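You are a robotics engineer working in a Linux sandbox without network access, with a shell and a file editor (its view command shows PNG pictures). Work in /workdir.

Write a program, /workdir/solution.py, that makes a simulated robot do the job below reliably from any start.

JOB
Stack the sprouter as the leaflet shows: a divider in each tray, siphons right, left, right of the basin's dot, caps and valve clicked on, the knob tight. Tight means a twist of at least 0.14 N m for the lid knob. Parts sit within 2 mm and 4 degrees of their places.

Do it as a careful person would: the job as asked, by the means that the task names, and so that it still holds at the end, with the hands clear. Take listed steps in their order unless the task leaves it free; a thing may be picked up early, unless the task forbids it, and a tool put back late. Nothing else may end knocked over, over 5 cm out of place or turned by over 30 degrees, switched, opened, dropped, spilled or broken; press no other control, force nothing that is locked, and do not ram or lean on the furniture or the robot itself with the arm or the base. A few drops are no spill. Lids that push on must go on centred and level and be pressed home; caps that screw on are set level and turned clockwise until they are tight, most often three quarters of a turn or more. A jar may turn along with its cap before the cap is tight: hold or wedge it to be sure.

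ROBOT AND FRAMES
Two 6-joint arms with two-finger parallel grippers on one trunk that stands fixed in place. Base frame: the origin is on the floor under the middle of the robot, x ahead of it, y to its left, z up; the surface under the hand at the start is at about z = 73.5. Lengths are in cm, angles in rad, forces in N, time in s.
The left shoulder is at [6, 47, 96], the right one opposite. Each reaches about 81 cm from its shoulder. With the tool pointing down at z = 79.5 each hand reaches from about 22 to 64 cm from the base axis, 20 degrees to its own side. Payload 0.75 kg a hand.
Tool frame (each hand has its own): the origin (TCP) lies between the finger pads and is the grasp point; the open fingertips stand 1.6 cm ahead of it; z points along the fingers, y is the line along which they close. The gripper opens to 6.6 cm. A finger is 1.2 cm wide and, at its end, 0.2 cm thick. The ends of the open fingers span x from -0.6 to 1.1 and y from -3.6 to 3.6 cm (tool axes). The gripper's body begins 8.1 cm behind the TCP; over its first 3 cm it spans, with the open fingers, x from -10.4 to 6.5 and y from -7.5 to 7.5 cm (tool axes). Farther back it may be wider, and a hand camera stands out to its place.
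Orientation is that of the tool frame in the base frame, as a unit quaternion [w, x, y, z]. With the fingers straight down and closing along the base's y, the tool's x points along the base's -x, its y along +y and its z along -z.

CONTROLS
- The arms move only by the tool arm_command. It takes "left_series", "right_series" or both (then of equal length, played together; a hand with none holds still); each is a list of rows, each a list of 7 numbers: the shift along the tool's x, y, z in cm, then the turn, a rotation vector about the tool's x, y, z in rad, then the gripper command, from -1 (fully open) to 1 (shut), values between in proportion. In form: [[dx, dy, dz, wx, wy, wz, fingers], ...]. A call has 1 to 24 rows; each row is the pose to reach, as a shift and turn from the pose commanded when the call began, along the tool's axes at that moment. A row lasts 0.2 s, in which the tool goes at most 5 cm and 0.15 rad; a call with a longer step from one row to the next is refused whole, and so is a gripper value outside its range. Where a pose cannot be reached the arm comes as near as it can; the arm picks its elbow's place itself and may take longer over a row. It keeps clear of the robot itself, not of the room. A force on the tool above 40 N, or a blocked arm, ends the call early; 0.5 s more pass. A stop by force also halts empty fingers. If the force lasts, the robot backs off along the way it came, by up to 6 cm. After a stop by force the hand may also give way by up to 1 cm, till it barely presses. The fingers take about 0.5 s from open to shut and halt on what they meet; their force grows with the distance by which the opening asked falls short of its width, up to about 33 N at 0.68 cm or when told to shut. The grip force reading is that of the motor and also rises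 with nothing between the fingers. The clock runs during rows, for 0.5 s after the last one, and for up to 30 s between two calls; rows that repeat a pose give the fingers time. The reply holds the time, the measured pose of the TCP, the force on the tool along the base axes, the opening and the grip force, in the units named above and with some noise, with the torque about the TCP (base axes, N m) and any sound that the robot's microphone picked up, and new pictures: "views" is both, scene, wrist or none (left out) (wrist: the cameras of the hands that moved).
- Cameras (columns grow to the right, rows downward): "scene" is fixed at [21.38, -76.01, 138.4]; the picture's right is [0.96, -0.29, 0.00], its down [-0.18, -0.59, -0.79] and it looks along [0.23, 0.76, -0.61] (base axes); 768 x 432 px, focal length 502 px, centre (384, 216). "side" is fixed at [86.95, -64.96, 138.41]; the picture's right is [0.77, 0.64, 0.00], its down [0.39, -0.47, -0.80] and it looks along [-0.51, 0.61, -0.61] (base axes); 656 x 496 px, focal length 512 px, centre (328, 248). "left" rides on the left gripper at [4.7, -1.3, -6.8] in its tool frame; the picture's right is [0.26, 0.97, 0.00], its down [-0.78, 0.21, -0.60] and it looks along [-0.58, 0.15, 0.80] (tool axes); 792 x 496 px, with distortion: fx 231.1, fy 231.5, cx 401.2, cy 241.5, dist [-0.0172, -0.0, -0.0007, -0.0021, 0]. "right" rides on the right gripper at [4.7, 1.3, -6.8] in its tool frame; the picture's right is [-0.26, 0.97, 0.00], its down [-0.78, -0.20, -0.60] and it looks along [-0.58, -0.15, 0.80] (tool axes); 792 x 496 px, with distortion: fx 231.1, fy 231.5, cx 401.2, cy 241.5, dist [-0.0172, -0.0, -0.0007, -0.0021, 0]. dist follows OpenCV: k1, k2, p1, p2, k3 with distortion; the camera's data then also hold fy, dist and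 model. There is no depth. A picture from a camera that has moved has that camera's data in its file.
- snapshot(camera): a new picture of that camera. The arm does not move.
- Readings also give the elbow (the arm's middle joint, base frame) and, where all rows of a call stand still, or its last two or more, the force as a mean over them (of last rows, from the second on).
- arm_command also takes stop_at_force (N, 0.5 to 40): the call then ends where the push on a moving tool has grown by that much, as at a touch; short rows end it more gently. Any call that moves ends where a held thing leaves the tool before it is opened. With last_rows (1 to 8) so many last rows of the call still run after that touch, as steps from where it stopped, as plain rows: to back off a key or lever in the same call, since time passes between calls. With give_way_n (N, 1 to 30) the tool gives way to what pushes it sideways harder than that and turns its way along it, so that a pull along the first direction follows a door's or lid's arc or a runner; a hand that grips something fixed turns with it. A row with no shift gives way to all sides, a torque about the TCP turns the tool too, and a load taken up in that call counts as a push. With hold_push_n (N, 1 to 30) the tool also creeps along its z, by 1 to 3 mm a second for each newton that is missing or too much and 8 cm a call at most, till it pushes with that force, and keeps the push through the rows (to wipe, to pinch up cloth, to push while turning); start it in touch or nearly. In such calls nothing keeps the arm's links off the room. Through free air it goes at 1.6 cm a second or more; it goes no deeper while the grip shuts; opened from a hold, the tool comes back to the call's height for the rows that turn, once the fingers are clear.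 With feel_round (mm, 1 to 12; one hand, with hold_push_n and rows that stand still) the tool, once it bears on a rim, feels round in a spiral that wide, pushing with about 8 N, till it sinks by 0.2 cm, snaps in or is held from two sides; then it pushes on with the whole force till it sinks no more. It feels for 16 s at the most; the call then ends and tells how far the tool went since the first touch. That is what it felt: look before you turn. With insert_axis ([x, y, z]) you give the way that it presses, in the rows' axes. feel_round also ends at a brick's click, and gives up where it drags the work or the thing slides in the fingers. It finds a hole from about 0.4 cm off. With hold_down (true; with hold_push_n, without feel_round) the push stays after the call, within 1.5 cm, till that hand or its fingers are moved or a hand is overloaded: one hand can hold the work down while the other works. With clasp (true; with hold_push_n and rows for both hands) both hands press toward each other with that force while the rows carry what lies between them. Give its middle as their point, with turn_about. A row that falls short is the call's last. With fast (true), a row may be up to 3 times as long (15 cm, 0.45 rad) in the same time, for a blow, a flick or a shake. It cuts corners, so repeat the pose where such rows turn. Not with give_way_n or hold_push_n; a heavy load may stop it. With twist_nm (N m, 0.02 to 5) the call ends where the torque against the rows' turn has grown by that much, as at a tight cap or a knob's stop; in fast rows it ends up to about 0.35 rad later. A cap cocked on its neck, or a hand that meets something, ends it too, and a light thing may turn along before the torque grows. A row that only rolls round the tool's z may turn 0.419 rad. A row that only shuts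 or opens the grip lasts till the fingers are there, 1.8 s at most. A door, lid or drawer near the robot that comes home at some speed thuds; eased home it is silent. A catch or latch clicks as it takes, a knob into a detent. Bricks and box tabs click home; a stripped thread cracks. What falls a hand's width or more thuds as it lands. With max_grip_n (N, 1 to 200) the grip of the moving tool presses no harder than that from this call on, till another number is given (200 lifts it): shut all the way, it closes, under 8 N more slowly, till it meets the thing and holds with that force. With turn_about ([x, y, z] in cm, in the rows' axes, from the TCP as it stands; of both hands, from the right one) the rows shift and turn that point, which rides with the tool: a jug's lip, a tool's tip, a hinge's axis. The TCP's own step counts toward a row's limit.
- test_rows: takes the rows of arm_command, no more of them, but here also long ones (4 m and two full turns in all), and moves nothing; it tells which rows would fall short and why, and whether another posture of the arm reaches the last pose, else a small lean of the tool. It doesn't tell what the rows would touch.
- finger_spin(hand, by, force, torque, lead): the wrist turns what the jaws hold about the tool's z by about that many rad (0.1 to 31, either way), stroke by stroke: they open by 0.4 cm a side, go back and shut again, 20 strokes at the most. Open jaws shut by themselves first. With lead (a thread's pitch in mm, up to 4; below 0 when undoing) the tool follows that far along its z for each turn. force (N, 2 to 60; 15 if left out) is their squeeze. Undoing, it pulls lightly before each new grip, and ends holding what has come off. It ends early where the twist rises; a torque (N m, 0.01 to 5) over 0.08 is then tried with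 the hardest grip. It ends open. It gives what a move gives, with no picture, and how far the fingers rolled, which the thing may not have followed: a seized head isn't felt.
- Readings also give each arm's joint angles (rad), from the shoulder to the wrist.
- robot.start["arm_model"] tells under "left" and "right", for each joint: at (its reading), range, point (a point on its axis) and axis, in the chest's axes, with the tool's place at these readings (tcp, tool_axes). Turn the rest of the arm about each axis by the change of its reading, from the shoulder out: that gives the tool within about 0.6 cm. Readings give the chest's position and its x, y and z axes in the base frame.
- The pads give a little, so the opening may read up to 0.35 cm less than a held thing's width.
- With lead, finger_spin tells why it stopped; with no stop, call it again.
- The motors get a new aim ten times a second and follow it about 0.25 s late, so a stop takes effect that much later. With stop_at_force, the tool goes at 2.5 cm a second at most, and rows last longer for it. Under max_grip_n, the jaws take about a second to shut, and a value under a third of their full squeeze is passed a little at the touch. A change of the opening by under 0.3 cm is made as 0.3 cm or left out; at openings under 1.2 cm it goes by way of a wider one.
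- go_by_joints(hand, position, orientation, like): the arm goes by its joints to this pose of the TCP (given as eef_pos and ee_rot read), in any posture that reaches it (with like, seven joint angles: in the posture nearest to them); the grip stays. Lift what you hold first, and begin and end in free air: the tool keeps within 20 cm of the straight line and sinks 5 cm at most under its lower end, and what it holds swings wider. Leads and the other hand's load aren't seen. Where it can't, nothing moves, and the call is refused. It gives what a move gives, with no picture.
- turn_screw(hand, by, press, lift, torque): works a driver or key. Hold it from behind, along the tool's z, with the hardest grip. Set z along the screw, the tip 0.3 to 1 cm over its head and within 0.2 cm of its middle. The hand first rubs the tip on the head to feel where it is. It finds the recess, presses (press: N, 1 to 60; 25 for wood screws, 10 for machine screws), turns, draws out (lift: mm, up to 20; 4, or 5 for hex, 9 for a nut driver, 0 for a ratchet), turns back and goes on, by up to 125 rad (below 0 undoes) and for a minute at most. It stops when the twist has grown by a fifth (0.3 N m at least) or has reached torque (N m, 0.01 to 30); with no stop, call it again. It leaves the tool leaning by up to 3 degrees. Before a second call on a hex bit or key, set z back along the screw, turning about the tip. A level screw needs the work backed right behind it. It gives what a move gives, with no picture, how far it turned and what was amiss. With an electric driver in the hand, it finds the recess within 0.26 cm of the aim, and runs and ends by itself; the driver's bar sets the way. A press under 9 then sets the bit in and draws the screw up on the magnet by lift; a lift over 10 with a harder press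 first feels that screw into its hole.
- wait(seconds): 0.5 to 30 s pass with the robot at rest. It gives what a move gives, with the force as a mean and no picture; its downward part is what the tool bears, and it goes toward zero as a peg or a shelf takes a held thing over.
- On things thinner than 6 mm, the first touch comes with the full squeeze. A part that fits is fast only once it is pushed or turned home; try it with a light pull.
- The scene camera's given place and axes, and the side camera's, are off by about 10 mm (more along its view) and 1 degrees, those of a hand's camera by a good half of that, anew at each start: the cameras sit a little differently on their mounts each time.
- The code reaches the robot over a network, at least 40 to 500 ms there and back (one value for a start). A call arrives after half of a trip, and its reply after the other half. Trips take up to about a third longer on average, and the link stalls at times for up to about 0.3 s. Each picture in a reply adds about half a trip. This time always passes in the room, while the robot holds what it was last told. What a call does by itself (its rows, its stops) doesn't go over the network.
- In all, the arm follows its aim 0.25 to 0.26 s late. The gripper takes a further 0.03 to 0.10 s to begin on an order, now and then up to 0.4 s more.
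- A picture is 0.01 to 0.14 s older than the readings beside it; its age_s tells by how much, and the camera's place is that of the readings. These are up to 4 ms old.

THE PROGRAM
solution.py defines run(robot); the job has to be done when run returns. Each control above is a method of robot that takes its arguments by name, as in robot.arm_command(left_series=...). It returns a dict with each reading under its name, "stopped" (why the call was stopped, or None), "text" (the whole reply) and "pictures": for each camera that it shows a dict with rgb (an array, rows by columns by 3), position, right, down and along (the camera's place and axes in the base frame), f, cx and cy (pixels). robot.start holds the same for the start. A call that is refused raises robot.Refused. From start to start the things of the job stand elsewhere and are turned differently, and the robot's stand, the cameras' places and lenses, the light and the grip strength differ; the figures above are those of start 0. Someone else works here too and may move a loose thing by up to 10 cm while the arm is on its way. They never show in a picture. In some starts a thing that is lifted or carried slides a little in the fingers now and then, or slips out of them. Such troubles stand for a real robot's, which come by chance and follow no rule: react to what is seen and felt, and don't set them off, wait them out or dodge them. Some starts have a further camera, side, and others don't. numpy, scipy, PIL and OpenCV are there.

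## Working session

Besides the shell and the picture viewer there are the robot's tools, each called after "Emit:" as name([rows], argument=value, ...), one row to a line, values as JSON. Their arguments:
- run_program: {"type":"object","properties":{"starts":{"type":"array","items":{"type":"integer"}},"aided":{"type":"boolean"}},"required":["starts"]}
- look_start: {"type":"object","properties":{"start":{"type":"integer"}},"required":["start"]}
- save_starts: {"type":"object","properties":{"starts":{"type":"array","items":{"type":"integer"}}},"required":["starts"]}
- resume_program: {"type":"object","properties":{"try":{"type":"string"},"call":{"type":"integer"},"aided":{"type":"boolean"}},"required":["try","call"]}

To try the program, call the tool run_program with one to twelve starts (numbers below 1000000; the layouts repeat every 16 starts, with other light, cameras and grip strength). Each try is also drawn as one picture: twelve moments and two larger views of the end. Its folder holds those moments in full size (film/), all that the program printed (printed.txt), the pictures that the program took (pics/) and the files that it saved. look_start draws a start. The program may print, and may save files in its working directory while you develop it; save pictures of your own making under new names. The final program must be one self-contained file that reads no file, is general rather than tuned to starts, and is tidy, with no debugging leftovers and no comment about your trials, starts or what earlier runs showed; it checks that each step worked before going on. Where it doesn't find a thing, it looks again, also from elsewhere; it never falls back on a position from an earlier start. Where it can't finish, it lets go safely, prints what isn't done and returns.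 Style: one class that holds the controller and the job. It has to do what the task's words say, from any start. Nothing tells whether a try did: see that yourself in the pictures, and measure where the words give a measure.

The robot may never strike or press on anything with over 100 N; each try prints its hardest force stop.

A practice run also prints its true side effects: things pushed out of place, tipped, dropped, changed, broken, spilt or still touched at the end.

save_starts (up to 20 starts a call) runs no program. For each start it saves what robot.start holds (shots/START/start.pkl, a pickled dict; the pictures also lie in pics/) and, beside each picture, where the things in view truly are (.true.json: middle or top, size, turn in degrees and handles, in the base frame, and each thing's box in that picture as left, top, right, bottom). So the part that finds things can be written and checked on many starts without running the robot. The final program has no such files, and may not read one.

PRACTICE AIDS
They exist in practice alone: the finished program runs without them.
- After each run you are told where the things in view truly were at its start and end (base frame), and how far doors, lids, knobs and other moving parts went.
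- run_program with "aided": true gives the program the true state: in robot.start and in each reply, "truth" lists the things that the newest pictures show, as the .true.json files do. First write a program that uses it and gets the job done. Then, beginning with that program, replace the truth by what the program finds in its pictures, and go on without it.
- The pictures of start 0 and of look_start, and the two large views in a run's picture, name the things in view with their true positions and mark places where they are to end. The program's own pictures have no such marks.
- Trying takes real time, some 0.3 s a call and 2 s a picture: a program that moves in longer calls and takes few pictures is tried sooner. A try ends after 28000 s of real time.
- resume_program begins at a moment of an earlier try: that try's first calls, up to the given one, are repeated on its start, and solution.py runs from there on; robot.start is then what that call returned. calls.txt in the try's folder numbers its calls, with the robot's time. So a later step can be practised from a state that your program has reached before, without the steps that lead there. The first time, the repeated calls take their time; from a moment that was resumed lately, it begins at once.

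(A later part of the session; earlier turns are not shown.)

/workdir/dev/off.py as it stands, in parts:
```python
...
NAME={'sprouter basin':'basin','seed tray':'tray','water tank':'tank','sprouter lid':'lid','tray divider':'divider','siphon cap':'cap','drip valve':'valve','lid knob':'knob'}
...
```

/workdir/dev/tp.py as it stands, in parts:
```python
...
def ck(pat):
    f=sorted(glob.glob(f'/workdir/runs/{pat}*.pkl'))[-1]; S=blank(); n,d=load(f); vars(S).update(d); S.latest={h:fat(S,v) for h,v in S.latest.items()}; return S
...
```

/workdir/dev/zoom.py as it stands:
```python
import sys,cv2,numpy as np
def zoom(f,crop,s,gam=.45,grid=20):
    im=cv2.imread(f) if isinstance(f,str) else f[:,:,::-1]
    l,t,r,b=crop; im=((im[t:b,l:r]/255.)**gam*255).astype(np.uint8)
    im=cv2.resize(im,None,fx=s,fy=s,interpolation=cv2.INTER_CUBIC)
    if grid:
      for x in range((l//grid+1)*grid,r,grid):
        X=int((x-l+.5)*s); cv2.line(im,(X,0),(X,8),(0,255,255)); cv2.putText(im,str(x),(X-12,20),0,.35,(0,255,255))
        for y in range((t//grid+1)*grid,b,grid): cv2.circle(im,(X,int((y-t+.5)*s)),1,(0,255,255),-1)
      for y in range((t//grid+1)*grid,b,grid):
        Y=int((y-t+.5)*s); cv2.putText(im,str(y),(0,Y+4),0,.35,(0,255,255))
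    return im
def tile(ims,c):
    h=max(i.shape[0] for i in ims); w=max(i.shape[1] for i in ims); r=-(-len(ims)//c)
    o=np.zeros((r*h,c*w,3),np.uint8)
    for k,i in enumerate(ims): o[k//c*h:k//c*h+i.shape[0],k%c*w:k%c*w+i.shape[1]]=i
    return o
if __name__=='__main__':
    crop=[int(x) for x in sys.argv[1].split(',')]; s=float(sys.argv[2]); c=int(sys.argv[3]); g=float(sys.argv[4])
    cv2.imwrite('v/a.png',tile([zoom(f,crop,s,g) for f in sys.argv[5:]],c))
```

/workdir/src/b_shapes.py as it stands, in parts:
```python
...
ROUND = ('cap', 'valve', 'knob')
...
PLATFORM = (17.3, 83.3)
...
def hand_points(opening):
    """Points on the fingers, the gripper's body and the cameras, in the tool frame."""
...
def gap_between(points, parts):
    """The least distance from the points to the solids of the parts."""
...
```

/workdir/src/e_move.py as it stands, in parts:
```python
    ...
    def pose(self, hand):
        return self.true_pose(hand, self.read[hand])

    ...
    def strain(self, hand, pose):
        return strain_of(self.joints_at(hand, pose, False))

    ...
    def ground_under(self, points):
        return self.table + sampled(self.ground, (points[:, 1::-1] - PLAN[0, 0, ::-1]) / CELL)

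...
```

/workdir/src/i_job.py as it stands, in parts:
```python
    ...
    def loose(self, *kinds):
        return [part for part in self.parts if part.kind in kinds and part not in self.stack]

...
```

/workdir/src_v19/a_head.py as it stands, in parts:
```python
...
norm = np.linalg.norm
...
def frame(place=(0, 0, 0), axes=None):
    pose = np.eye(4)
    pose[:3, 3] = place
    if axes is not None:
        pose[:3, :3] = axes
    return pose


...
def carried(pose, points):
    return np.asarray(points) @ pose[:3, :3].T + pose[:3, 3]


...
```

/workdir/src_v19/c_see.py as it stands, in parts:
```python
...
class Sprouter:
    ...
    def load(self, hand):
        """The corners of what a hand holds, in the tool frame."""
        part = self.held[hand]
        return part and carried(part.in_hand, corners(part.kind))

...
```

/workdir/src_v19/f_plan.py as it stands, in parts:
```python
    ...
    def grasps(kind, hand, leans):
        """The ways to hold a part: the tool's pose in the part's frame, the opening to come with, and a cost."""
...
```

```bash
cd /workdir && cat src/i_job.py fin/z_run.py exp/x.py dev/harness.py dev/x.sh dev/build.sh exp/e11.py exp/e13.py dev/tp.py dev/ed.py
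```

```text
    # ---- The job ----

    def loose(self, *kinds):
        return [part for part in self.parts if part.kind in kinds and part not in self.stack]

    def hands_for(self, *kinds):
        return [self.nearest_hand(np.median([part.pose[:3, 3] for part in self.loose(kind)], axis=0)) for kind in kinds]

    def way_for(self, basin, spot):
        """The freest way on which to slide the basin to a spot, and the parts that stand in it."""
        shift, turn = spot[:3, 3] - basin.pose[:3, 3], turn_of(spot @ inv(basin.pose))[2]
        sides = np.linspace(-7, 7, 15)
        footprint, options = block(sides, sides, [-1.5, -.5]), []
        for across, round_ in product((1, 2, 4), (1, .5, 3)):
            way = [frame(shift * [share, share ** across, 0]) @ basin.pose @ spun(turn * share ** round_)
                   for share in np.linspace(0, 1, 9)[1:]]
            points = np.vstack([carried(pose, footprint) for pose in way])
            blockers = [part for part in self.parts if part is not basin and gap_between(points, [part]) < .3]
            options.append(((self.ground_under(points) - self.table).sum() + 10 * len(blockers), way, blockers))
        return min(options, key=first)[1:]

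    def slide_basin(self):
        """Draws the heavy basin along the table to where both arms can work over it."""
        def remoteness(pose):
            large, small = (norm(pose[:2, 3] - SHOULDER[hand][:2]) for hand in self.hands_for('tray', 'cap'))
            return max(large - 4, small) + 3 * max(0, min(large, small) - UPRIGHT_REACH)

        basin, = self.loose('basin')
        spots = [pose for pose in self.free_places('basin', self.loose('basin', 'lid', *ROUND), 1) if pose[2, 3] < self.table + 2.5]
        spot = min(spots, key=remoteness)
        spot = max(turns(spot, 4), key=lambda pose: pose[:3, 0] @ basin.pose[:3, 0])
        way, blockers = self.way_for(basin, spot)
        for part in blockers:
            self.set_aside(part, np.array([pose[:2, 3] for pose in way]))
        hand = self.take(basin, [spot]).hand
        way = [raised(pose, .2) @ inv(basin.in_hand) for pose in self.way_for(basin, spot)[0]]
        try:
            self.move(hand, *way, pace=1.5, free=False)
        finally:
            self.let_go(hand)
        self.use(hand)
        basin.pose = frame(basin.pose[:3, 3] * [1, 1, 0] + spot[2, 3] * UP) @ spun(heading(basin.pose[:3, 0]))
        self.locate(hand, basin, way[-1])
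        if norm(basin.pose[:2, 3] - spot[:2, 3]) > 1.2:
            raise Mishap('the basin did not get to its spot')
        self.stack.append(basin)

    def lay_out(self):
        """Stands the round parts upright and clear of the stack."""
        spot = self.stack[0].pose[None, :2, 3]
        for part in self.loose(*ROUND):
            if part.pose[2, 2] < .9 or part.kind != 'cap' and 6 < norm(spot - part.pose[:2, 3]) < ROOM - 3:
                self.set_aside(part, spot)

    def height_over(self, hand, goal):
        return (self.pose(hand) @ self.held[hand].in_hand)[2, 3] - goal[2, 3]

    def hover(self, hand, base, relative):
        """Holds the part just over its place on a tier, and measures both there."""
        part = self.held[hand]
        views = self.locate(hand, base, base.pose @ relative @ inv(part.in_hand))
        self.check_hold(hand)
        entry = raised(base.pose @ relative, ENTRY[part.kind]) @ inv(part.in_hand)
        self.travel(hand, self.pitched(hand, entry, 4))
        self.move(hand, self.pitched(hand, entry, 1.4), pace=1, look=True)
        self.check_hold(hand)
        if part.kind not in TIERS:
            self.confirm(base, [views[-1], self.view(hand)], shift=.1, tilt=.005)

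    def enter(self, hand, goal):
        """Lowers the part from its hover into or onto its place, and tells whether it went in."""
        part = self.held[hand]
        height, seated, size = ENTRY[part.kind], SEATED[part.kind], KINDS[part.kind].size[2]
        tool, foot = goal @ inv(part.in_hand), carried(part.in_hand, (0, 0, -size / 2))
        self.trim(hand, raised(tool, height), foot)
        for depth in (.6, .8, 1, 1.3) if part.kind in ROUND else (1.3,):
            below = self.fine_joints(hand, raised(tool, height - depth), foot)
            self.drive(hand, np.where(PITCH, below, self.joints(hand)), pace=1, free=False)
            if part.kind in ROUND and self.height_over(hand, goal) > seated:
                self.rub(hand, foot, depth / 3)
            if part.kind not in TIERS and self.height_over(hand, goal) < max(seated, height - .65):
                self.drive(hand, self.fine_joints(hand, raised(tool, -.6), foot), pace=1, free=False)
                break
        return self.height_over(hand, goal) < seated

    def insert(self, hand, base, relative):
        """Puts the held part in its place on a tier; where it does not go in, it is measured and tried anew."""
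        kind = self.held[hand].kind
        for probe in PROBES:
            self.hover(hand, base, relative)
            if self.enter(hand, frame(probe) @ base.pose @ relative) or 'snap' in self.heard:
                return
            self.rise(hand, ENTRY[kind] + 3, free=False)
        raise Mishap(f'the {kind} does not go in')

    def check_seat(self, hand, part, base, relative):
        """Makes sure that a part that was let go sits in its place on a tier."""
        near = self.pose(hand)
        self.use(hand)
        part.pose = base.pose @ relative
        views = self.locate(hand, part, raised(near, -5))
        if part.kind not in TIERS:
            self.confirm(base, views, shift=.2, tilt=.01)
        goal = base.pose @ relative
        if part.kind in ROUND:
            off = (part.pose[:3, 3] - goal[:3, 3])[None]
        else:
            off = carried(inv(goal) @ part.pose, corners(part.kind)) - corners(part.kind)
        self.last_off = off
        # The ends of a divider are hidden in the slots that hold them.
        if off[:, 2].max() > .3 or abs(off[:, :1 if part.kind == 'divider' else 2]).max() > .35:
            raise Mishap(f'the {part.kind} does not sit in its place')

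    def add(self, kind, place, side):
        """Brings the next part to the stack."""
        self.lay_out()
        base = self.top_tier()
        goals = turns(base.pose @ frame(place), 12 if kind in ROUND else 2 if kind == 'divider' else 4)
        if side:
            goals = [max(goals, key=lambda pose: side * pose[:3, 0] @ self.stack[0].pose[:3, 0])]
        part = min(self.loose(kind), key=lambda part: norm(part.pose[:2, 3] - base.pose[:2, 3]))
        plan = self.take(part, goals)
        relative = inv(base.pose) @ plan.goal
        self.heard = ''
        # A cap or valve that is part way on would take the tier along if it were lifted.
        if kind not in CLICKING or norm(part.pose[:3, 3] - plan.goal[:3, 3]) > .7:
            self.lift(plan.hand)
            self.insert(plan.hand, base, relative)
        for force in CLICK_FORCES:
            if kind in CLICKING and 'snap' not in self.heard:
                self.push(plan.hand, force)
        self.let_go(plan.hand)
        if kind not in CLICKING:
            self.check_seat(plan.hand, part, base, relative)
        elif 'snap' not in self.heard:
            raise Mishap(f'the {kind} did not click')
        part.pose = base.pose @ relative
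        self.stack.append(part)

    def over_knob(self, knob):
        """The plan to take the knob with the wrist's axis on its own, at the start of a stroke."""
        hand = self.nearest_hand(knob.pose[:3, 3])
        grasp, = self.grasps('knob', hand, (0,))
        grasp.pose = grasp.pose @ frame((TIP, 0, .6)) @ pose_of(self.errors[hand][-6:])
        joints = self.joints_at(hand, knob.pose @ grasp.pose)
        if joints is None:
            raise Mishap('the knob is out of reach')
        joints[5] = -STROKE / 2
        return Record(hand=hand, grasp=grasp, start=self.true_pose(hand, None, joints=joints) @ inv(grasp.pose))

    def stroke(self, knob, gently):
        """Grips the knob anew and turns it, with a push that keeps the stack still; tells whether it resisted."""
        plan = self.over_knob(knob)
        hand = plan.hand
        self.surround(knob, plan)
        self.set_fingers(hand, 0)
        if self.opening(hand) < 2.5:
            raise self.miss(knob)
        self.push(hand, 12)
        if gently:
            resisted = any(self.roll(hand, .02)[hand + '_moment'][2] > TIGHT for _ in range(30))
        else:
            resisted = any(self.roll(hand, STROKE / 3, twist_nm=.12)['stopped'] for _ in range(3))
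        self.set_fingers(hand, plan.grasp.opening)
        self.rise(hand, 5, free=False)
        return resisted

    def tighten(self):
        """Screws the knob down in long strokes till it is snug, then in small steps till it is tight."""
        lid, knob = self.stack[-2:]
        plan = self.over_knob(knob)
        self.use(plan.hand)
        self.locate(plan.hand, lid, plan.start @ plan.grasp.pose)
        knob.pose = raised(lid.pose @ frame(KNOB_HOME), .2)
        for _ in range(10):
            gently, self.snug = self.snug, self.stroke(knob, self.snug)
            if gently and self.snug:
                self.check_seat(plan.hand, knob, lid, frame(KNOB_HOME))
                self.tight = True
                return
        raise Mishap('the knob does not get tight')

    def recover(self):
        """After a mishap: draws the hands up, puts back what they hold, and finds what was lost."""
        for hand in HANDS:
            if self.held[hand]:
                self.check_grip(hand)
                self.set_down(hand, self.held[hand].pose)
            elif self.gap(hand, self.pose(hand), self.opening(hand)) < 1.5:
                self.set_fingers(hand, min(FULL_OPENING, self.opening(hand) + .6))
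                self.rise(hand, 5, free=False)
        while self.lost:
            self.search(self.lost[0])

    def advance(self):
        """Does the next step of the job."""
        self.recover()
        if not self.parts:
            self.take_stock(*self.calibrate())
        elif not self.stack:
            self.slide_basin()
        elif len(self.stack) <= len(STEPS):
            self.add(*STEPS[len(self.stack) - 1])
        else:
            self.tighten()

    def work(self):
        """Goes through the steps; after a mishap, a step is done again."""
        failures = []
        while not self.tight and failures.count(len(self.stack)) < TRIES:
            try:
                self.advance()
            except (Mishap, self.robot.Refused) as mishap:
                print('Mishap:', mishap)
                failures.append(len(self.stack))

    def withdraw(self):
        """Puts down what the hands still hold, and takes them clear of the table."""
        self.lost = []
        for step, *arguments in (self.recover,), (self.park, 'left'), (self.park, 'right'):
            try:
                step(*arguments)
            except (Mishap, self.robot.Refused) as mishap:
                print('Mishap:', mishap)

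    def left_to_do(self):
        steps = ['place the basin', *(f'add a {kind}' for kind, _, _ in STEPS)][len(self.stack):]
        return steps + ['tighten the knob'] * (not self.tight)



def run(robot):
    sprouter = Sprouter(robot)
    sprouter.work()
    sprouter.withdraw()
    if not sprouter.tight:
        print('Not done:', ', '.join(sprouter.left_to_do()))
MOVES=[]; DBG=open('dbg.txt','w')
class X(Sprouter):
    def p(s,*a): print(getattr(s.robot,'n',0),*a,file=DBG,flush=True)
    def drive(s,h,*G,**k):
        q0=s.joints(h); a0=joints_for(h,s.aim[h])
        try: super().drive(h,*G,**k)
        finally: MOVES.append((s.robot.n,h,q0,a0,G[-1],joints_for(h,s.aim[h]),s.joints(h),0,six(s.pose(h),s.true_pose(h,None,joints=G[-1])),s.held[h] and s.held[h].kind))
    def view(s,h):
        v=super().view(h); v.n=s.robot.n; v.truth=s.reply.get('truth'); s.views.append(v); flush(s,12); return v
    def note(s,r):
        super().note(r)
        t=' | '.join(l for l in r['text'].split('\n') if l and not l.startswith(('left_','right_','chest','clock','left j','right j','stops so far'))) if hasattr(s,'views') else ''
        if t: s.p('  >',t.replace('; the commanded pose is now the measured one','').replace(' tool went since the first touch','')[:400])
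        return r
    def refine(s,kind,pose,views,*a,**k):
        f=super().refine(kind,pose,views,*a,**k)
        for v in views: v.items=[(kind,f.pose)]
        d=six(f.pose,pose)
        if kind in ROUND: d=np.r_[d[:3],round(np.arccos(min(1,abs(f.pose[:3,2]@pose[:3,2])))/DEG,1)]
        s.p(f'  fit {kind}/{len(views)} {f.support:.2f} seen {f.seen:.1f}:',' '.join(f'{x:g}' for x in d+0.)); return f
    def orient(s,part,views):
        a=part.pose; r=super().orient(part,views)
        if part.kind not in('tank','lid','divider') and (s.stack or len(views)<3): s.p('  orient',part.kind,r,np.round(getattr(s,'last_merits',0),2),'turned',round(norm(turn_of(a@inv(part.pose)))/DEG))
        return r
    def check_hold(s,h):
        part=s.held[h]; a=part.in_hand; super().check_hold(h); f=s.last_hold; del s.last_hold; s.views[-1].items=[(part.kind,f.pose)]
        s.p(f'  hold w {s.opening(h)} {f.support:.2f} seen {f.seen:.1f}:',f6(inv(s.views[-1].tool)@f.pose,a))
    def surround(s,part,plan):
        T=plan.start@plan.grasp.pose; s.p('GRAB',part.kind,plan.hand,part.pose[:3,3].round(1),'lean',round(np.arccos(-T[2,2])/DEG),'to',getattr(plan,'goal',plan.start)[:3,3].round(1)); super().surround(part,plan); s.p('  miss',f6(s.pose(plan.hand),T))
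    def true_near(s,kind,pose):
        T=[t for t in s.views[-1].truth or [] if NAME.get(t['name'])==kind]
        return min(T,key=lambda t:norm(t['centre']-pose[:3,3])) if T else None
    def hover(s,h,base,rel):
        super().hover(h,base,rel); part=s.held[h]; P=s.pose(h)@part.in_hand; a,b=s.true_near(part.kind,P),s.true_near(base.kind,base.pose)
        if a and b: s.p('  est-true',((P[:3,3]-base.pose[:3,3]-a['centre']+b['centre'])*10).round(1),'base',b['centre'],b['yaw'],b['tilt'])
    def enter(s,h,goal):
        part=s.held[h]; n=s.robot.n; s.p('  hover',f6(s.pose(h)@part.in_hand,goal)); r=super().enter(h,goal); s.p('  in',r,f6(s.pose(h)@part.in_hand,goal),'F',s.reply[h+'_force']); return r
    def rub(s,h,pt,r):
        a=s.pose(h); super().rub(h,pt,r); s.p('  rub',r,f6(s.pose(h),a),'F',s.reply[h+'_force'])
    def push(s,h,F):
        a=s.pose(h); super().push(h,F); s.p('  push',F,f6(s.pose(h),a),'F',s.reply[h+'_force'])
    def check_seat(s,h,part,base,rel):
        s.last_off=None
        try: super().check_seat(h,part,base,rel)
        finally:
            a,b=s.true_near(part.kind,part.pose),s.true_near(base.kind,base.pose)
            if s.last_off is not None: s.p('  SEAT',part.kind,(abs(s.last_off[:,:2]).max(0)*10).round(1),(s.last_off[:,2].max()*10).round(1),*([(np.array(a['centre'])-b['centre']).round(1),a['yaw']-b['yaw'],a['tilt']] if a and b else []))
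    def recognise(s,part,views):
        r=super().recognise(part,views); s.p('SEARCH',part.kind,r,part.pose[:3,3].round(1),part.pose[:3,2].round(2),[(t['centre'],t['tilt']) for t in views[-1].truth or [] if NAME.get(t['name'])==part.kind]); vars(s).pop('last_fits',0); return r
    def roll(s,h,angle,*a,**k):
        super().roll(h,angle,*a,**k); r=s.reply; s.p('  roll',round(angle,2),'q5',s.joints(h)[5].round(2),'z',s.pose(h)[2,3].round(2),'F',r[h+'_force'][2],'M',r[h+'_moment'][2]); return r
    def advance(s):
        try: super().advance()
        except Exception as e: s.p('MISHAP',repr(e)); raise
        finally: logs(s)
        vars(s).pop('last_fits',0); save(s,s.stack[-1].kind+str(len(s.stack)) if s.stack else 'stock')
        if not s.stack: s.p('table',s.table,len(s.parts),'lost',[p.kind for p in s.lost],'sightings',len(s.last_misses))
def flush(S,keep):
    while len(S.views)>keep:
        with open('views.pkl','ab') as f: Pk(f).dump(slim(S.views.pop(0)))
def logs(S): dump((S.robot.log,S.mount,S.errors,S.gains),'log.pkl'); dump(MOVES,'moves.pkl')
def done(S): flush(S,0); logs(S)
def run(robot):
    S,res=resume(X,robot); S.views=[]
    try: job(S)
    except Exception:
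        import traceback; S.p(traceback.format_exc()[-900:]); print('failed')
    finally: done(S)


import pickle, glob, time
np.set_printoptions(precision=2, suppress=True, linewidth=200)
NAME={'sprouter basin':'basin','seed tray':'tray','water tank':'tank','sprouter lid':'lid','tray divider':'divider','siphon cap':'cap','drip valve':'valve','lid knob':'knob'}
class Proxy:
    def __init__(s,r,n=0): s.r=r; s.n=n; s.start=r.start; s.Refused=r.Refused; s.log=[]
    def __getattr__(s,k):
        f=getattr(s.r,k)
        def g(**a):
            s.n+=1; o=f(**a); s.log.append((s.n,k,{x:y for x,y in a.items() if 'series' not in x},{x:y for x,y in o.items() if x not in('pictures','truth')})); return o
        return g
class Pk(pickle.Pickler):
    def reducer_override(s,o):
        import types
        return (types.SimpleNamespace,(),dict(vars(o))) if isinstance(o,Record) else NotImplemented
class Un(pickle.Unpickler):
    def find_class(s,m,n): return Record if n=='SimpleNamespace' else super().find_class(m,n)
def dump(o,f): Pk(open(f,'wb')).dump(o)
def load(f): return Un(open(f,'rb')).load()
def slim(v):
    d=dict(vars(v)); d['layers']={}; d['clear']=None; d['rgb']=cv2.imencode('.png',v.rgb)[1] if v.rgb.ndim==3 else v.rgb; return Record(**d)
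def fat(S,v):
    v=Record(**vars(v)); v.rgb=cv2.imdecode(v.rgb,1); S.place_view(v); return v
def save(S,name):
    d={k:v for k,v in vars(S).items() if k not in('robot','reply','latest','views')}
    d['latest']={h:slim(v) for h,v in S.latest.items()}
    key=f"{S.reply['clock']}_{S.reply['left_eef_pos'][0]}_{S.reply['right_eef_pos'][1]}"
    dump((S.robot.n,d),f'ck_{name}_{S.robot.n}_{key}.pkl')
def resume(cls,robot):
    st=robot.start
    S=cls(Proxy(robot))
    if st['clock']==0: return S,False
    fs=sorted(glob.glob(f"/workdir/runs/*/ck_*_{st['left_eef_pos'][0]}_{st['right_eef_pos'][1]}.pkl"))
    if not fs:
        def miss(f):
            c,a,b=map(float,f[:-4].split('_')[-3:]); return abs(c-st['clock'])*.05+abs(a-st['left_eef_pos'][0])+abs(b-st['right_eef_pos'][1])
        fs=[min(glob.glob('/workdir/runs/*/ck_*.pkl'),key=miss)]; print('nearest checkpoint',fs,st['clock'])
    S.robot.n,d=load(fs[-1]); vars(S).update(d); S.latest={h:fat(S,v) for h,v in S.latest.items()}
    return S,True
def f6(a,b): return ' '.join(f'{x:g}' for x in six(a,b)+0.)
def six(a,b):
    return np.r_[(a[:3,3]-b[:3,3])*10,turn_of(a[:3,:3]@b[:3,:3].T)/DEG].round(1)
#!/bin/sh
cd /workdir; cat exp/x.py exp/$1.py > /tmp/e.py; dev/build.sh /tmp/e.py
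#!/bin/sh
cd /workdir; if [ -n "$1" ]; then cat src/*.py dev/harness.py $1 > solution.py; else cat src/*.py fin/z_run.py > solution.py; fi; python3 -m py_compile solution.py && wc -l solution.py
def job(S):
    S.work(); S.withdraw(); S.p('END',S.tight,S.reply['clock'],'cpu',time.process_time(),S.left_to_do())
def enter(s,h,goal,plain=X.enter):
    part=s.held[h]
    if part.kind in ROUND and not getattr(part,'tested',0):
        part.tested=1; a=s.random.uniform(0,6.3); off=np.r_[np.cos(a),np.sin(a),0]*.2; s.p('OFFSET',off*10); goal=frame(off)@goal
    return plain(s,h,goal)
X.enter=enter
def job(S):
    S.work(); S.withdraw(); S.p('END',S.tight,S.reply['clock'],'cpu',time.process_time(),S.left_to_do())
exec(open('/workdir/dev/off.py').read()); exec(open('/workdir/dev/harness.py').read())
def ck(pat):
    f=sorted(glob.glob(f'/workdir/runs/{pat}*.pkl'))[-1]; S=blank(); n,d=load(f); vars(S).update(d); S.latest={h:fat(S,v) for h,v in S.latest.items()}; return S
if __name__=='__main__':
  for s in (0,1,2,9,13,15):
    S=ck(f'012_start{s}/ck_stock'); B=S.parts[0]; t=time.time()
    F=S.free_places('basin',[p for p in S.parts if p.kind in('basin','lid')],.8); G=min(F,key=lambda P:max(norm(P[:2,3]-SHOULDER[h][:2]) for h in HANDS))
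    print(s,len(F),G[:3,3],heading(G[:3,0])/DEG,[round(norm(G[:2,3]-SHOULDER[h][:2])) for h in HANDS],round(time.time()-t,2),S.table, B.pose[:3,3],heading(B.pose[:3,0])/DEG)
def sub(f,a,b,cnt=1):
    f='/workdir/'+f; s=open(f).read(); assert a in s,(f,a[:60]); open(f,'w').write(s.replace(a,b,cnt))
def between(f,a,b,new):
    f='/workdir/'+f; s=open(f).read(); i=s.index(a); j=s.index(b,i) if b else len(s); open(f,'w').write(s[:i]+new+s[j:])
```

```bash
cd /workdir && ls runs/022_start9/ runs/022_start14 | head -40; grep -n "GRAB\|MISHAP\|SEARCH" runs/022_start9/dbg.txt | head -20; echo; grep -n "GRAB\|MISHAP\|SEARCH\|orient" runs/022_start14/dbg.txt | head -50; cat dev/off.py | head -60
```

```text
runs/022_start14:
calls.txt
ck_basin1_54_172.9_33.51_-45.15.pkl
ck_stock_40_129.0_27.73_-45.08.pkl
dbg.txt
film
film.png
log.pkl
moves.pkl
pics
printed.txt
solution.py
views.pkl

runs/022_start9/:
calls.txt
ck_basin1_55_148.5_32.9_-45.13.pkl
ck_stock_40_109.9_27.86_-45.0.pkl
dbg.txt
film
film.png
log.pkl
moves.pkl
pics
printed.txt
solution.py
views.pkl
3:43 GRAB basin left [48.3  4.5 75.6] lean 0 to [32.8 -2.  75.6]
10:63 GRAB cap right [ 37.  -20.9  75.3] lean 45 to [ 37.6 -26.   75.6]
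18:81 GRAB cap right [ 33.2 -23.9  75.3] lean 45 to [ 40.  -38.   75.6]
26:99 GRAB cap right [ 40.3 -32.7  75.3] lean 45 to [ 40.  -32.4  75.6]
33:115 MISHAP Mishap('no way to take the valve')
36:117 MISHAP Mishap('no way to take the valve')
39:119 MISHAP Mishap('no way to take the valve')
42:121 MISHAP Mishap('no way to take the valve')
45:123 MISHAP Mishap('no way to take the valve')
48:125 MISHAP Mishap('no way to take the valve')
51:127 MISHAP Mishap('no way to take the valve')
54:129 MISHAP Mishap('no way to take the valve')
57:131 MISHAP Mishap('no way to take the valve')
60:133 MISHAP Mishap('no way to take the valve')
63:135 MISHAP Mishap('no way to take the valve')
66:137 MISHAP Mishap('no way to take the valve')

3:43 GRAB basin left [47.9  4.4 75.5] lean 0 to [33.6 -2.  75.5]
8:59   orient cap True [0.95 0.23] turned 0
10:61 GRAB cap right [ 40.9 -27.9  75.2] lean 0 to [ 40.8 -28.4  75.3]
16:77   orient cap True [0.97 0.32] turned 0
18:79 GRAB cap right [ 40.8 -28.2  75.2] lean 41 to [ 44.8 -43.6  74.5]
24:93   orient cap True [0.87 0.44] turned 0
26:95 GRAB cap right [ 42.  -23.5  75.2] lean 0 to [ 43.2 -23.6  75.3]
32:112   orient cap True [0.97 0.39] turned 0
34:114 GRAB cap right [ 43.4 -23.3  75.2] lean 0 to [ 43.2 -23.6  75.3]
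40:131   orient cap True [0.94 0.31] turned 0
42:133 GRAB cap right [ 43.3 -23.7  75.2] lean 0 to [ 43.2 -23.6  75.3]
48:146   orient cap True [0.83 0.31] turned 0
50:148 GRAB cap right [ 43.1 -23.8  75.1] lean 0 to [ 43.2 -23.6  75.3]
55:161 MISHAP Mishap('the cap is not upright')
57:163   orient cap True [0.95 0.35] turned 0
59:165 GRAB cap right [ 43.6 -23.6  75.2] lean 0 to [ 43.2 -23.6  75.3]
65:180   orient cap True [0.87 0.31] turned 0
67:182 GRAB cap right [ 43.1 -23.8  75.2] lean 0 to [ 43.2 -23.6  75.3]
73:197   orient cap True [0.86 0.28] turned 0
75:199 GRAB cap right [ 43.3 -23.6  75.2] lean 0 to [ 43.2 -23.6  75.3]
81:213   orient cap True [0.85 0.29] turned 0
83:215 GRAB cap right [ 43.  -24.   75.1] lean 0 to [ 43.2 -23.6  75.3]
88:229 MISHAP Mishap('the cap is not upright')
90:231   orient cap True [0.84 0.34] turned 0
92:233 GRAB cap right [ 43.2 -23.8  75.2] lean 0 to [ 43.2 -23.6  75.3]
98:250   orient cap True [0.83 0.33] turned 0
100:252 GRAB cap right [ 43.3 -23.8  75.2] lean 0 to [ 43.2 -23.6  75.3]
106:269   orient cap True [0.95 0.33] turned 0
108:271 GRAB cap right [ 43.3 -23.7  75.1] lean 0 to [ 43.2 -23.6  75.3]
114:288   orient cap True [0.85 0.29] turned 0
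116:290 GRAB cap right [ 43.4 -23.7  75.2] lean 0 to [ 43.2 -23.6  75.3]
121:304 MISHAP Mishap('the cap is not upright')
123:306   orient cap True [0.88 0.28] turned 0
125:308 GRAB cap right [ 43.  -23.8  75.2] lean 0 to [ 43.2 -23.6  75.3]
131:325   orient cap True [0.88 0.27] turned 0
133:327 GRAB cap right [ 43.4 -23.7  75.1] lean 0 to [ 43.2 -23.6  75.3]
139:342   orient cap True [0.84 0.32] turned 0
141:344 GRAB cap right [ 43.3 -23.7  75.1] lean 0 to [ 43.2 -23.6  75.3]
147:357   orient cap True [0.81 0.34] turned 0
149:359 GRAB cap right [ 43.1 -23.9  75.1] lean 0 to [ 43.2 -23.6  75.3]
154:372 MISHAP Mishap('the cap is not upright')
156:374   orient cap True [0.93 0.37] turned 0
158:376 GRAB cap right [ 43.3 -23.9  75.2] lean 0 to [ 43.2 -23.6  75.3]
164:391   orient cap True [0.88 0.33] turned 0
166:393 GRAB cap right [ 43.3 -23.7  75.2] lean 0 to [ 43.2 -23.6  75.3]
172:407   orient cap True [0.96 0.32] turned 0
174:409 GRAB cap right [ 43.2 -23.6  75.2] lean 0 to [ 43.2 -23.6  75.3]
180:425   orient cap True [0.88 0.36] turned 0
182:427 GRAB cap right [ 43.2 -23.8  75.2] lean 0 to [ 43.2 -23.6  75.3]
187:442 MISHAP Mishap('the cap is not upright')
import sys,glob,json,pickle,time; sys.path.insert(0,'/workdir/dev')
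from zoom import tile,zoom
def src(*names):
    return ''.join(open(f).read() for f in sorted(glob.glob('/workdir/src/*.py')) if not names or f.split('/')[-1][0] in names)
exec(src())
np.set_printoptions(precision=2,suppress=True,linewidth=170)
def pic(f):
    d=json.load(open(f.replace('.png','.json'))); d['rgb']=cv2.imread(f)[:,:,::-1].copy(); return d
def blank():
    class R: start=pickle.load(open('/workdir/shots/0/start.pkl','rb'))
    return Sprouter(R)
def load_run(s,run='007'):
    d=f'/workdir/runs/{run}_start{s}'; V,moves,tr=pickle.load(open(d+'/log.pkl','rb'))
    fs=[f for f in sorted(glob.glob(d+'/pics/*.png')) if '/000_' not in f]
    S=blank(); views=[]
    for (tag,h,read,w),f in zip(V,fs):
        assert h in f; v=S.make_view(h,pic(f),read,w); v.tag=tag; v.file=f; views.append(v)
    return S,views,tr
def overlay(v,items,crop=None,s=2,mask=True,gam=1):
    im=((v.rgb/255.)**gam*255).astype(np.uint8)
    if mask: im[(cv2.morphologyEx(v.clear,cv2.MORPH_GRADIENT,np.ones((2,2)))>0)]=(0,160,255)
    im=cv2.resize(im,None,fx=s,fy=s,interpolation=cv2.INTER_CUBIC)
    for kind,pose in items:
        for pts,sg in (KINDS[kind].edges if isinstance(kind,str) else [(kind,None)]):
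            P=carried(inv(v.camera)@pose,pts)
            for u in pixels(v.lens,outline(P,60)[0] if sg is not None else P):
                cv2.circle(im,(int(((u[0]+.5)*s-.5)*16),int(((u[1]+.5)*s-.5)*16)),14,(255,0,255) if sg is None or sg>=0 else (255,255,0),-1,cv2.LINE_AA,4)
    if crop is not None:
        c=[int(x*s) for x in crop]; im=im[max(0,c[1]):c[3],max(0,c[0]):c[2]]
    return im[:,:,::-1]
NAME={'sprouter basin':'basin','seed tray':'tray','water tank':'tank','sprouter lid':'lid','tray divider':'divider','siphon cap':'cap','drip valve':'valve','lid knob':'knob'}
def shape_fit(S,kind,make,x0,items,spread,names=None,step=.04):
    """items: list of [pose, views]; maximise the summed merit over shape parameters"""
    from scipy.optimize import minimize
    def f(x,keep=False):
        KINDS[kind].edges=make(*x); t=0
        for it in items:
            r=it[2].fit(kind,it[0],it[1],spread,search=False); t+=r.support
            if keep: it[0]=r.pose
        return -t/len(items)
    x=np.array(x0,float); print(x,f(x,True))
    for k in range(2):
        r=minimize(f,x,method='Nelder-Mead',options=dict(initial_simplex=np.vstack([x,x+step*np.eye(len(x))]),maxfev=25*len(x),xatol=.005,fatol=.001)); x=r.x; print(np.round(x,3).tolist(),f(x,True))
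    return x
def load_cal(s):
    S,views,tr=load_run(s); S.mount,S.errors,S.gains,P=pickle.load(open(f'/workdir/dev/cal{s}.pkl','rb'))
    for v in views: S.place_view(v)
    B=[x for x in tr if x['name']=='sprouter basin'][0]; dy=(heading(P[:3,0])-B['yaw']*DEG+np.pi/4)%(np.pi/2)-np.pi/4
    W=frame(P[:3,3])@spun(dy)@frame(-np.array(B['centre'])); S.table=P[2,3]-2; S.W=W; S.B=P
    parts=[(NAME[x['name']],W@frame(x['centre'])@spun(x['yaw']*DEG),x) for x in tr if x['name'] in NAME]
    return S,[v for v in views if v.tag in('survey','cal')],parts
def near_views(views,pose,n=6,S=None):
    c=[]
    for v in views:
        p=carried(inv(v.camera),pose[:3,3]); u=pixels(v.lens,p)
        if p[2]>3 and 5<u[0]<787 and 5<u[1]<490 and v.clear[int(u[1]),int(u[0])]: c.append((norm(p)**2/(v.camera[2,3]-pose[2,3]),v))
    return [v for _,v in sorted(c,key=lambda x:x[0])[:n]]
def around(v,pose,r=60):
    c=np.clip(pixels(v.lens,carried(inv(v.camera),pose[:3,3])),r,[792-r,496-r]).astype(int); return np.r_[c-r,c+r]
```

```bash
cd /workdir && export OMP_NUM_THREADS=1 OPENBLAS_NUM_THREADS=1 && cat > dev/t40.py <<'E'
__name__='x'
exec(open('/workdir/dev/tp.py').read())
import json
for s in range(16):
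    f=glob.glob(f'/workdir/shots/{s}/pics/*scene*.true.json') or glob.glob(f'/workdir/shots/{s}/*scene*.true.json')
    T=json.load(open(f[0])); T=T if isinstance(T,list) else T.get('things',T)
    print(s,[(NAME[t['name']][0],*np.round(t['centre'][:2]).astype(int).tolist(),round(t['yaw']),round(t.get('tilt',0))) for t in T if NAME.get(t['name']) in ROUND])
S=ck('022_start9/ck_basin1')
for p in S.parts: print(p.kind,p.pose[:3,3],p.pose[:3,2])
E
python3 dev/t40.py
```

```text
0 [('c', 40, -21, 9, 90), ('c', 42, -25, -94, 0), ('c', 41, -30, -94, 0), ('v', 30, -21, 15, 90), ('k', 35, -28, 51, 0)]
1 [('c', 40, -7, -92, 0), ('c', 40, -12, -92, 0), ('c', 40, -17, -92, 0), ('v', 32, -12, 146, 90), ('k', 34, -17, -3, 0)]
2 [('c', 45, -23, -91, 0), ('c', 45, -28, -91, 0), ('c', 45, -33, -91, 0), ('v', 31, -29, -159, 90), ('k', 35, -40, 40, 0)]
3 [('c', 41, -24, -85, 0), ('c', 42, -29, -85, 0), ('c', 40, -34, -139, 90), ('v', 31, -30, -154, 90), ('k', 36, -42, -66, 0)]
4 [('c', 42, -16, -94, 0), ('c', 42, -21, -94, 0), ('c', 41, -26, -94, 0), ('v', 38, -13, -173, 90), ('k', 37, -26, 166, 0)]
5 [('c', 37, -26, -145, 90), ('c', 40, -31, 11, 90), ('c', 42, -37, -87, 0), ('v', 35, -30, -87, 0), ('k', 34, -44, 47, 0)]
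6 [('c', 47, -25, -90, 0), ('c', 44, -28, 99, 90), ('c', 47, -35, -90, 0), ('v', 34, -32, 173, 90), ('k', 42, -34, 83, 0)]
7 [('c', 42, -22, -90, 0), ('c', 42, -27, -90, 0), ('c', 42, -35, 13, 90), ('v', 33, -22, -138, 90), ('k', 33, -34, -81, 0)]
8 [('c', 44, -7, 5, 90), ('c', 44, -15, -86, 0), ('c', 44, -20, -86, 0), ('v', 33, -16, -151, 90), ('k', 39, -19, -112, 0)]
9 [('c', 38, -20, 6, 90), ('c', 34, -24, 35, 90), ('c', 41, -32, 53, 90), ('v', 26, -21, -162, 90), ('k', 32, -30, 77, 0)]
10 [('c', 38, -20, 42, 90), ('c', 38, -28, -96, 90), ('c', 39, -33, -92, 0), ('v', 34, -21, -44, 90), ('k', 30, -34, 85, 0)]
11 [('c', 41, -3, -95, 0), ('c', 41, -8, -95, 0), ('c', 40, -13, -95, 0), ('v', 36, -1, -18, 90), ('k', 31, -13, 127, 0)]
12 [('c', 40, -20, -87, 0), ('c', 41, -25, -87, 0), ('c', 41, -30, -87, 0), ('v', 27, -25, -180, 90), ('k', 38, -38, 59, 0)]
13 [('c', 42, -7, -92, 0), ('c', 41, -14, 179, 90), ('c', 41, -17, -92, 0), ('v', 37, -10, 91, 90), ('k', 36, -25, -89, 0)]
14 [('c', 43, -16, -100, 0), ('c', 42, -23, -62, 90), ('c', 41, -28, -8, 90), ('v', 38, -23, 97, 90), ('k', 35, -33, 151, 0)]
15 [('c', 44, -12, 142, 90), ('c', 40, -20, -22, 90), ('c', 42, -23, -100, 0), ('v', 30, -14, 166, 180), ('k', 30, -23, 0, 0)]
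basin [33.58 -1.62 75.58] [ 0. -0.  1.]
tank [56.1  46.62 76.66] [0.01 0.11 0.99]
tray [51.09 23.96 76.42] [0. 0. 1.]
tray [36.19 25.34 76.4 ] [-0. -0.  1.]
tray [34.39 43.22 76.37] [-0. -0.  1.]
lid [ 48.21 -13.47  76.01] [-0.02  0.11  0.99]
divider [ 54.27 -38.64  75.78] [-0.   -0.02  1.  ]
divider [ 52.62 -31.79  75.92] [-0.   -0.01  1.  ]
divider [ 53.44 -35.22  75.88] [-0.01  0.04  1.  ]
cap [ 37.02 -20.88  75.37] [-0.44  0.9  -0.  ]
cap [ 32.93 -23.87  75.36] [0.04 1.   0.03]
cap [ 40.   -32.61  75.33] [-0.38 -0.92 -0.03]
valve [ 25.82 -21.61  74.56] [ 0.28 -0.96 -0.04]
knob [ 31.63 -30.47  75.91] [ 0.01 -0.    1.  ]
```

View /workdir/runs/022_start9/film.png

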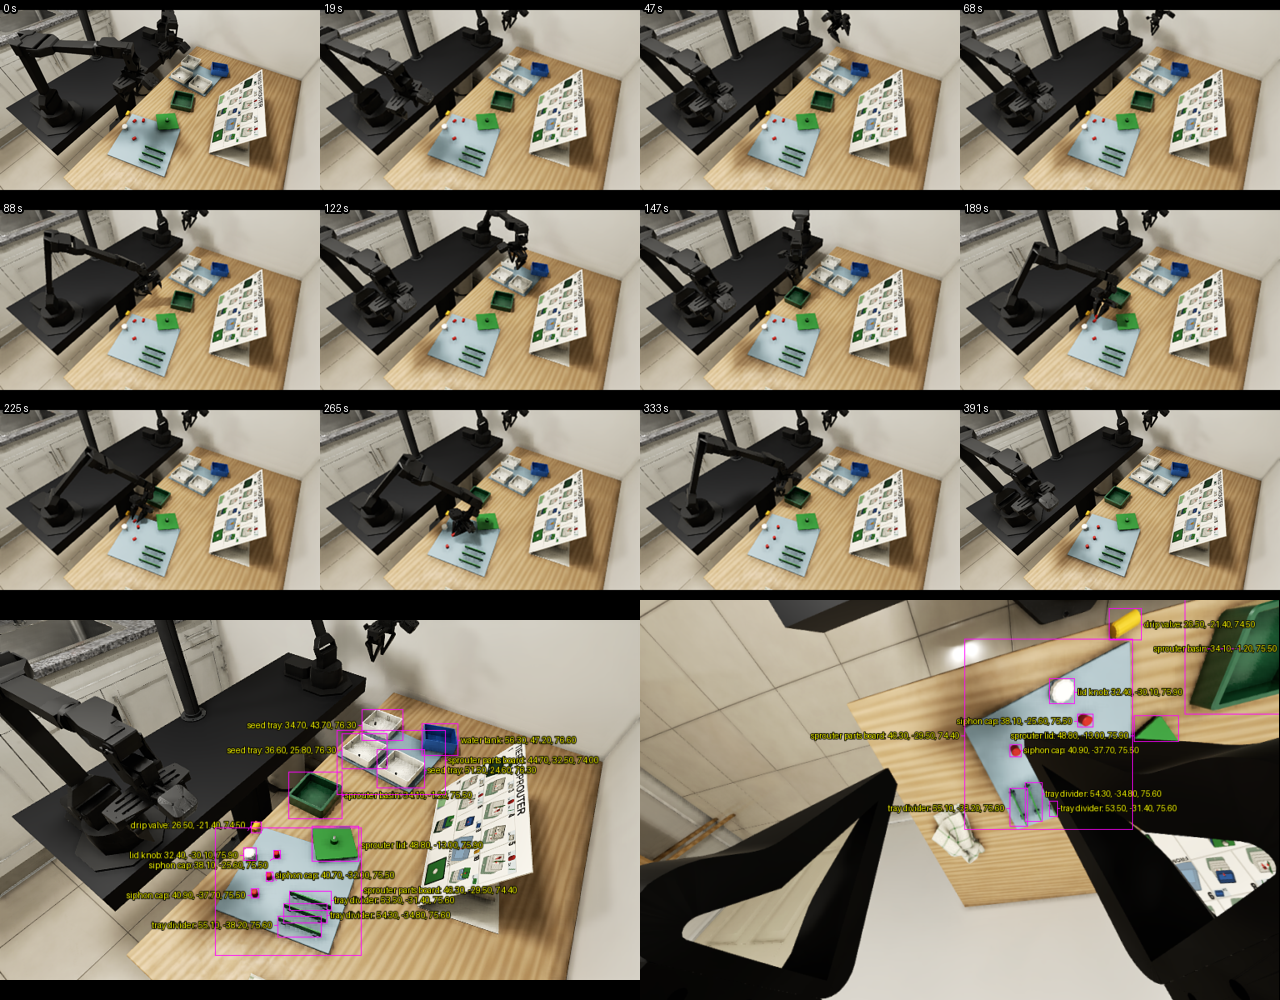

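```bash
cd /workdir && export OMP_NUM_THREADS=1 OPENBLAS_NUM_THREADS=1 && cat > dev/t41.py <<'E'
__name__='x'
exec(open('/workdir/dev/tp.py').read())
def why(S,hand,pose,opening,spared):
    points=hand_points(round(opening,1)); loc=points
    body, grazing, points = points[:, 2] < -6.2, .5 * (points[:, 2] > .7), carried(pose, points)
    others=[p for p in S.parts if p not in spared]
    pl=norm(np.maximum(points[:, ::2] - PLATFORM, 0), axis=1)-2; g=(points[:, 2] - S.ground_under(points) + grazing - .3 * body)
    return np.array([gap_between(points[~body], others), gap_between(points[body], others) - .6,pl.min(),g.min()]),loc[pl.argmin()],loc[g.argmin()]
S=ck('022_start9/ck_basin1')
caps=S.loose('cap')
for c,p in zip(caps,((37.6,-26),(40,-38),(40,-32.4))): c.pose=frame((*p,75.6))
v,=S.loose('valve')
for leans in ((45,41,49),(90,70,110)):
  for g in S.grasps('valve','right',leans):
    T=v.pose@g.pose
    print(leans[0],T[:3,2],T[:3,0],round(S.strain('right',T),2),*why(S,'right',T,g.opening,[v]))
print(S.ground_under(v.pose[None,:3,3]))
im=np.dstack([S.top*80,S.ground*100,S.foreign*255]).clip(0,255).astype(np.uint8)
cv2.imwrite('v/a.png',cv2.resize(im[::-1,::-1],None,fx=3,fy=3,interpolation=0))
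S=ck('022_start14/ck_basin1')
print()
for p in S.parts: print(p.kind,p.pose[:3,3],p.pose[:3,2])
v=S.loose('cap')[1]
for v in S.loose('cap'):
 if abs(v.pose[2,2])<.5:
  for leans in ((45,41,49),):
   for g in S.grasps('cap','right',leans):
    T=v.pose@g.pose
    print(leans[0],T[:3,2],T[:3,0],round(S.strain('right',T),2),*why(S,'right',T,g.opening,[v]))
E
python3 dev/t41.py
```

```text
45 [-0.21  0.7  -0.68] [ 0.19 -0.65 -0.73] 1.09 [ 1.02 -1.31  0.55 -0.01] [-2.4  7.5 -7.5] [ 1.39 -2.77  0.  ]
45 [-0.22  0.75 -0.63] [ 0.18 -0.6  -0.78] 1.42 [ 0.85 -0.72  0.7  -0.29] [-2.4  7.5 -7.5] [ 6.5 -2.4 -6.5]
45 [-0.19  0.66 -0.73] [ 0.21 -0.7  -0.68] 0.75 [ 1.26 -1.29  0.39  0.09] [-2.4  7.5 -7.5] [ 1.39 -2.77  0.  ]
45 [-0.21  0.7  -0.68] [-0.19  0.65  0.73] 0.4 [ 1.15  0.46  0.99 -0.94] [ 1.  -7.5 -7.5] [-10.2   2.4  -9.5]
45 [-0.22  0.75 -0.63] [-0.18  0.6   0.78] 0.44 [ 0.98 -0.16  1.1  -1.98] [ 1.  -7.5 -7.5] [-10.2   2.4  -9.5]
45 [-0.19  0.66 -0.73] [-0.21  0.7   0.68] 0.35 [1.44 1.08 0.86 0.02] [ 1.  -7.5 -7.5] [-0.61  2.77  0.  ]
90 [-0.01  0.03 -1.  ] [ 0.28 -0.96 -0.04] 0.18 [ 5.    4.4  -1.39  0.92] [-2.4  7.5 -7.5] [0.95 1.9  1.6 ]
90 [-0.11  0.36 -0.93] [ 0.26 -0.89 -0.38] 0.48 [ 3.87  1.41 -0.48  0.6 ] [-2.4  7.5 -7.5] [ 1.39 -2.77  0.  ]
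90 [ 0.09 -0.3  -0.95] [ 0.27 -0.91  0.31] 0.01 [ 5.    4.34 -2.    0.81] [-2.4  7.5 -7.5] [-0.05  1.9   1.6 ]
90 [-0.01  0.03 -1.  ] [-0.28  0.96  0.04] 0.21 [ 5.    4.4  -0.74  0.92] [ 1.  -7.5 -7.5] [-0.05  1.9   1.6 ]
90 [-0.11  0.36 -0.93] [-0.26  0.89  0.38] 0.5 [4.   3.22 0.09 0.56] [ 1.  -7.5 -7.5] [-0.61  2.77  0.  ]
90 [ 0.09 -0.3  -0.95] [-0.27  0.91 -0.31] 0.01 [ 5.    4.4  -1.57  0.81] [ 1.  -7.5 -7.5] [0.95 1.9  1.6 ]
[73.63]

basin [34.32 -1.65 75.48] [ 0. -0.  1.]
tank [46.97 51.64 76.56] [-0.01  0.15  0.99]
tray [53.8  29.72 76.28] [0. 0. 1.]
tray [38.85 28.74 76.31] [ 0. -0.  1.]
tray [33.61 50.78 76.11] [-0.01  0.15  0.99]
lid [ 54.03 -17.64  76.12] [ 0.01 -0.01  1.  ]
divider [ 51.73 -30.74  75.59] [-0.   -0.01  1.  ]
divider [ 50.58 -37.62  75.63] [-0.01 -0.01  1.  ]
divider [ 51.15 -34.16  75.63] [-0.01 -0.02  1.  ]
cap [ 43.15 -15.56  75.41] [ 0.01 -0.01  1.  ]
cap [ 40.93 -27.88  75.24] [ 0.99 -0.15  0.03]
cap [ 42.35 -23.37  75.19] [ 0.44 -0.9  -0.03]
valve [ 37.97 -23.2   75.46] [-0.12  0.99  0.02]
knob [ 35.38 -32.62  75.74] [-0.01  0.01  1.  ]
45 [-0.68  0.1  -0.73] [ 0.72 -0.11 -0.68] 0.49 [ 0.94 -0.49 20.79  0.65] [-0.05  1.9   1.6 ] [0.95 1.7  1.6 ]
45 [-0.72  0.11 -0.68] [ 0.67 -0.1  -0.73] 0.61 [ 0.73 -0.75 20.8   0.64] [-0.05  1.9   1.6 ] [0.95 1.7  1.6 ]
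45 [-0.62  0.09 -0.78] [ 0.77 -0.12 -0.63] 0.39 [ 0.92  0.19 20.78  0.67] [-0.05  1.9   1.6 ] [0.95 1.7  1.6 ]
45 [-0.68  0.1  -0.73] [-0.72  0.11  0.68] 0.26 [ 0.78 -0.64 20.79  0.65] [ 0.95 -1.9   1.6 ] [-0.05  1.7   1.6 ]
45 [-0.72  0.11 -0.68] [-0.67  0.1   0.73] 0.41 [ 0.49 -0.65 20.8  -0.03] [ 0.95 -1.9   1.6 ] [-10.2  -2.4  -9.5]
45 [-0.62  0.09 -0.78] [-0.77  0.12  0.63] 0.15 [ 0.95 -0.39 20.78  0.67] [ 0.95 -1.9   1.6 ] [-0.05  1.7   1.6 ]
45 [-0.32  0.65 -0.69] [ 0.3  -0.62 -0.73] 0.07 [ 0.   -0.17 18.27  0.6 ] [-2.4  7.5 -7.5] [0.95 1.7  1.6 ]
45 [-0.34  0.69 -0.63] [ 0.28 -0.57 -0.77] 0.09 [-0.08 -0.23 18.52  0.59] [-2.4  7.5 -7.5] [0.95 1.7  1.6 ]
45 [-0.3   0.61 -0.74] [ 0.32 -0.66 -0.68] 0.07 [ 0.19 -0.05 18.02  0.61] [-2.4  7.5 -7.5] [0.95 1.7  1.6 ]
45 [-0.32  0.65 -0.69] [-0.3   0.62  0.73] 0.08 [-0.14 -0.66 18.97  0.05] [ 1.  -7.5 -7.5] [-10.2  -2.4  -9.5]
45 [-0.34  0.69 -0.63] [-0.28  0.57  0.77] 0.1 [-0.18 -0.5  19.16 -1.01] [ 1.  -7.5 -7.5] [-10.2  -2.4  -9.5]
45 [-0.3   0.61 -0.74] [-0.32  0.66  0.68] 0.07 [ 0.06 -0.62 18.76  0.61] [ 1.  -7.5 -7.5] [-0.05  1.7   1.6 ]
```

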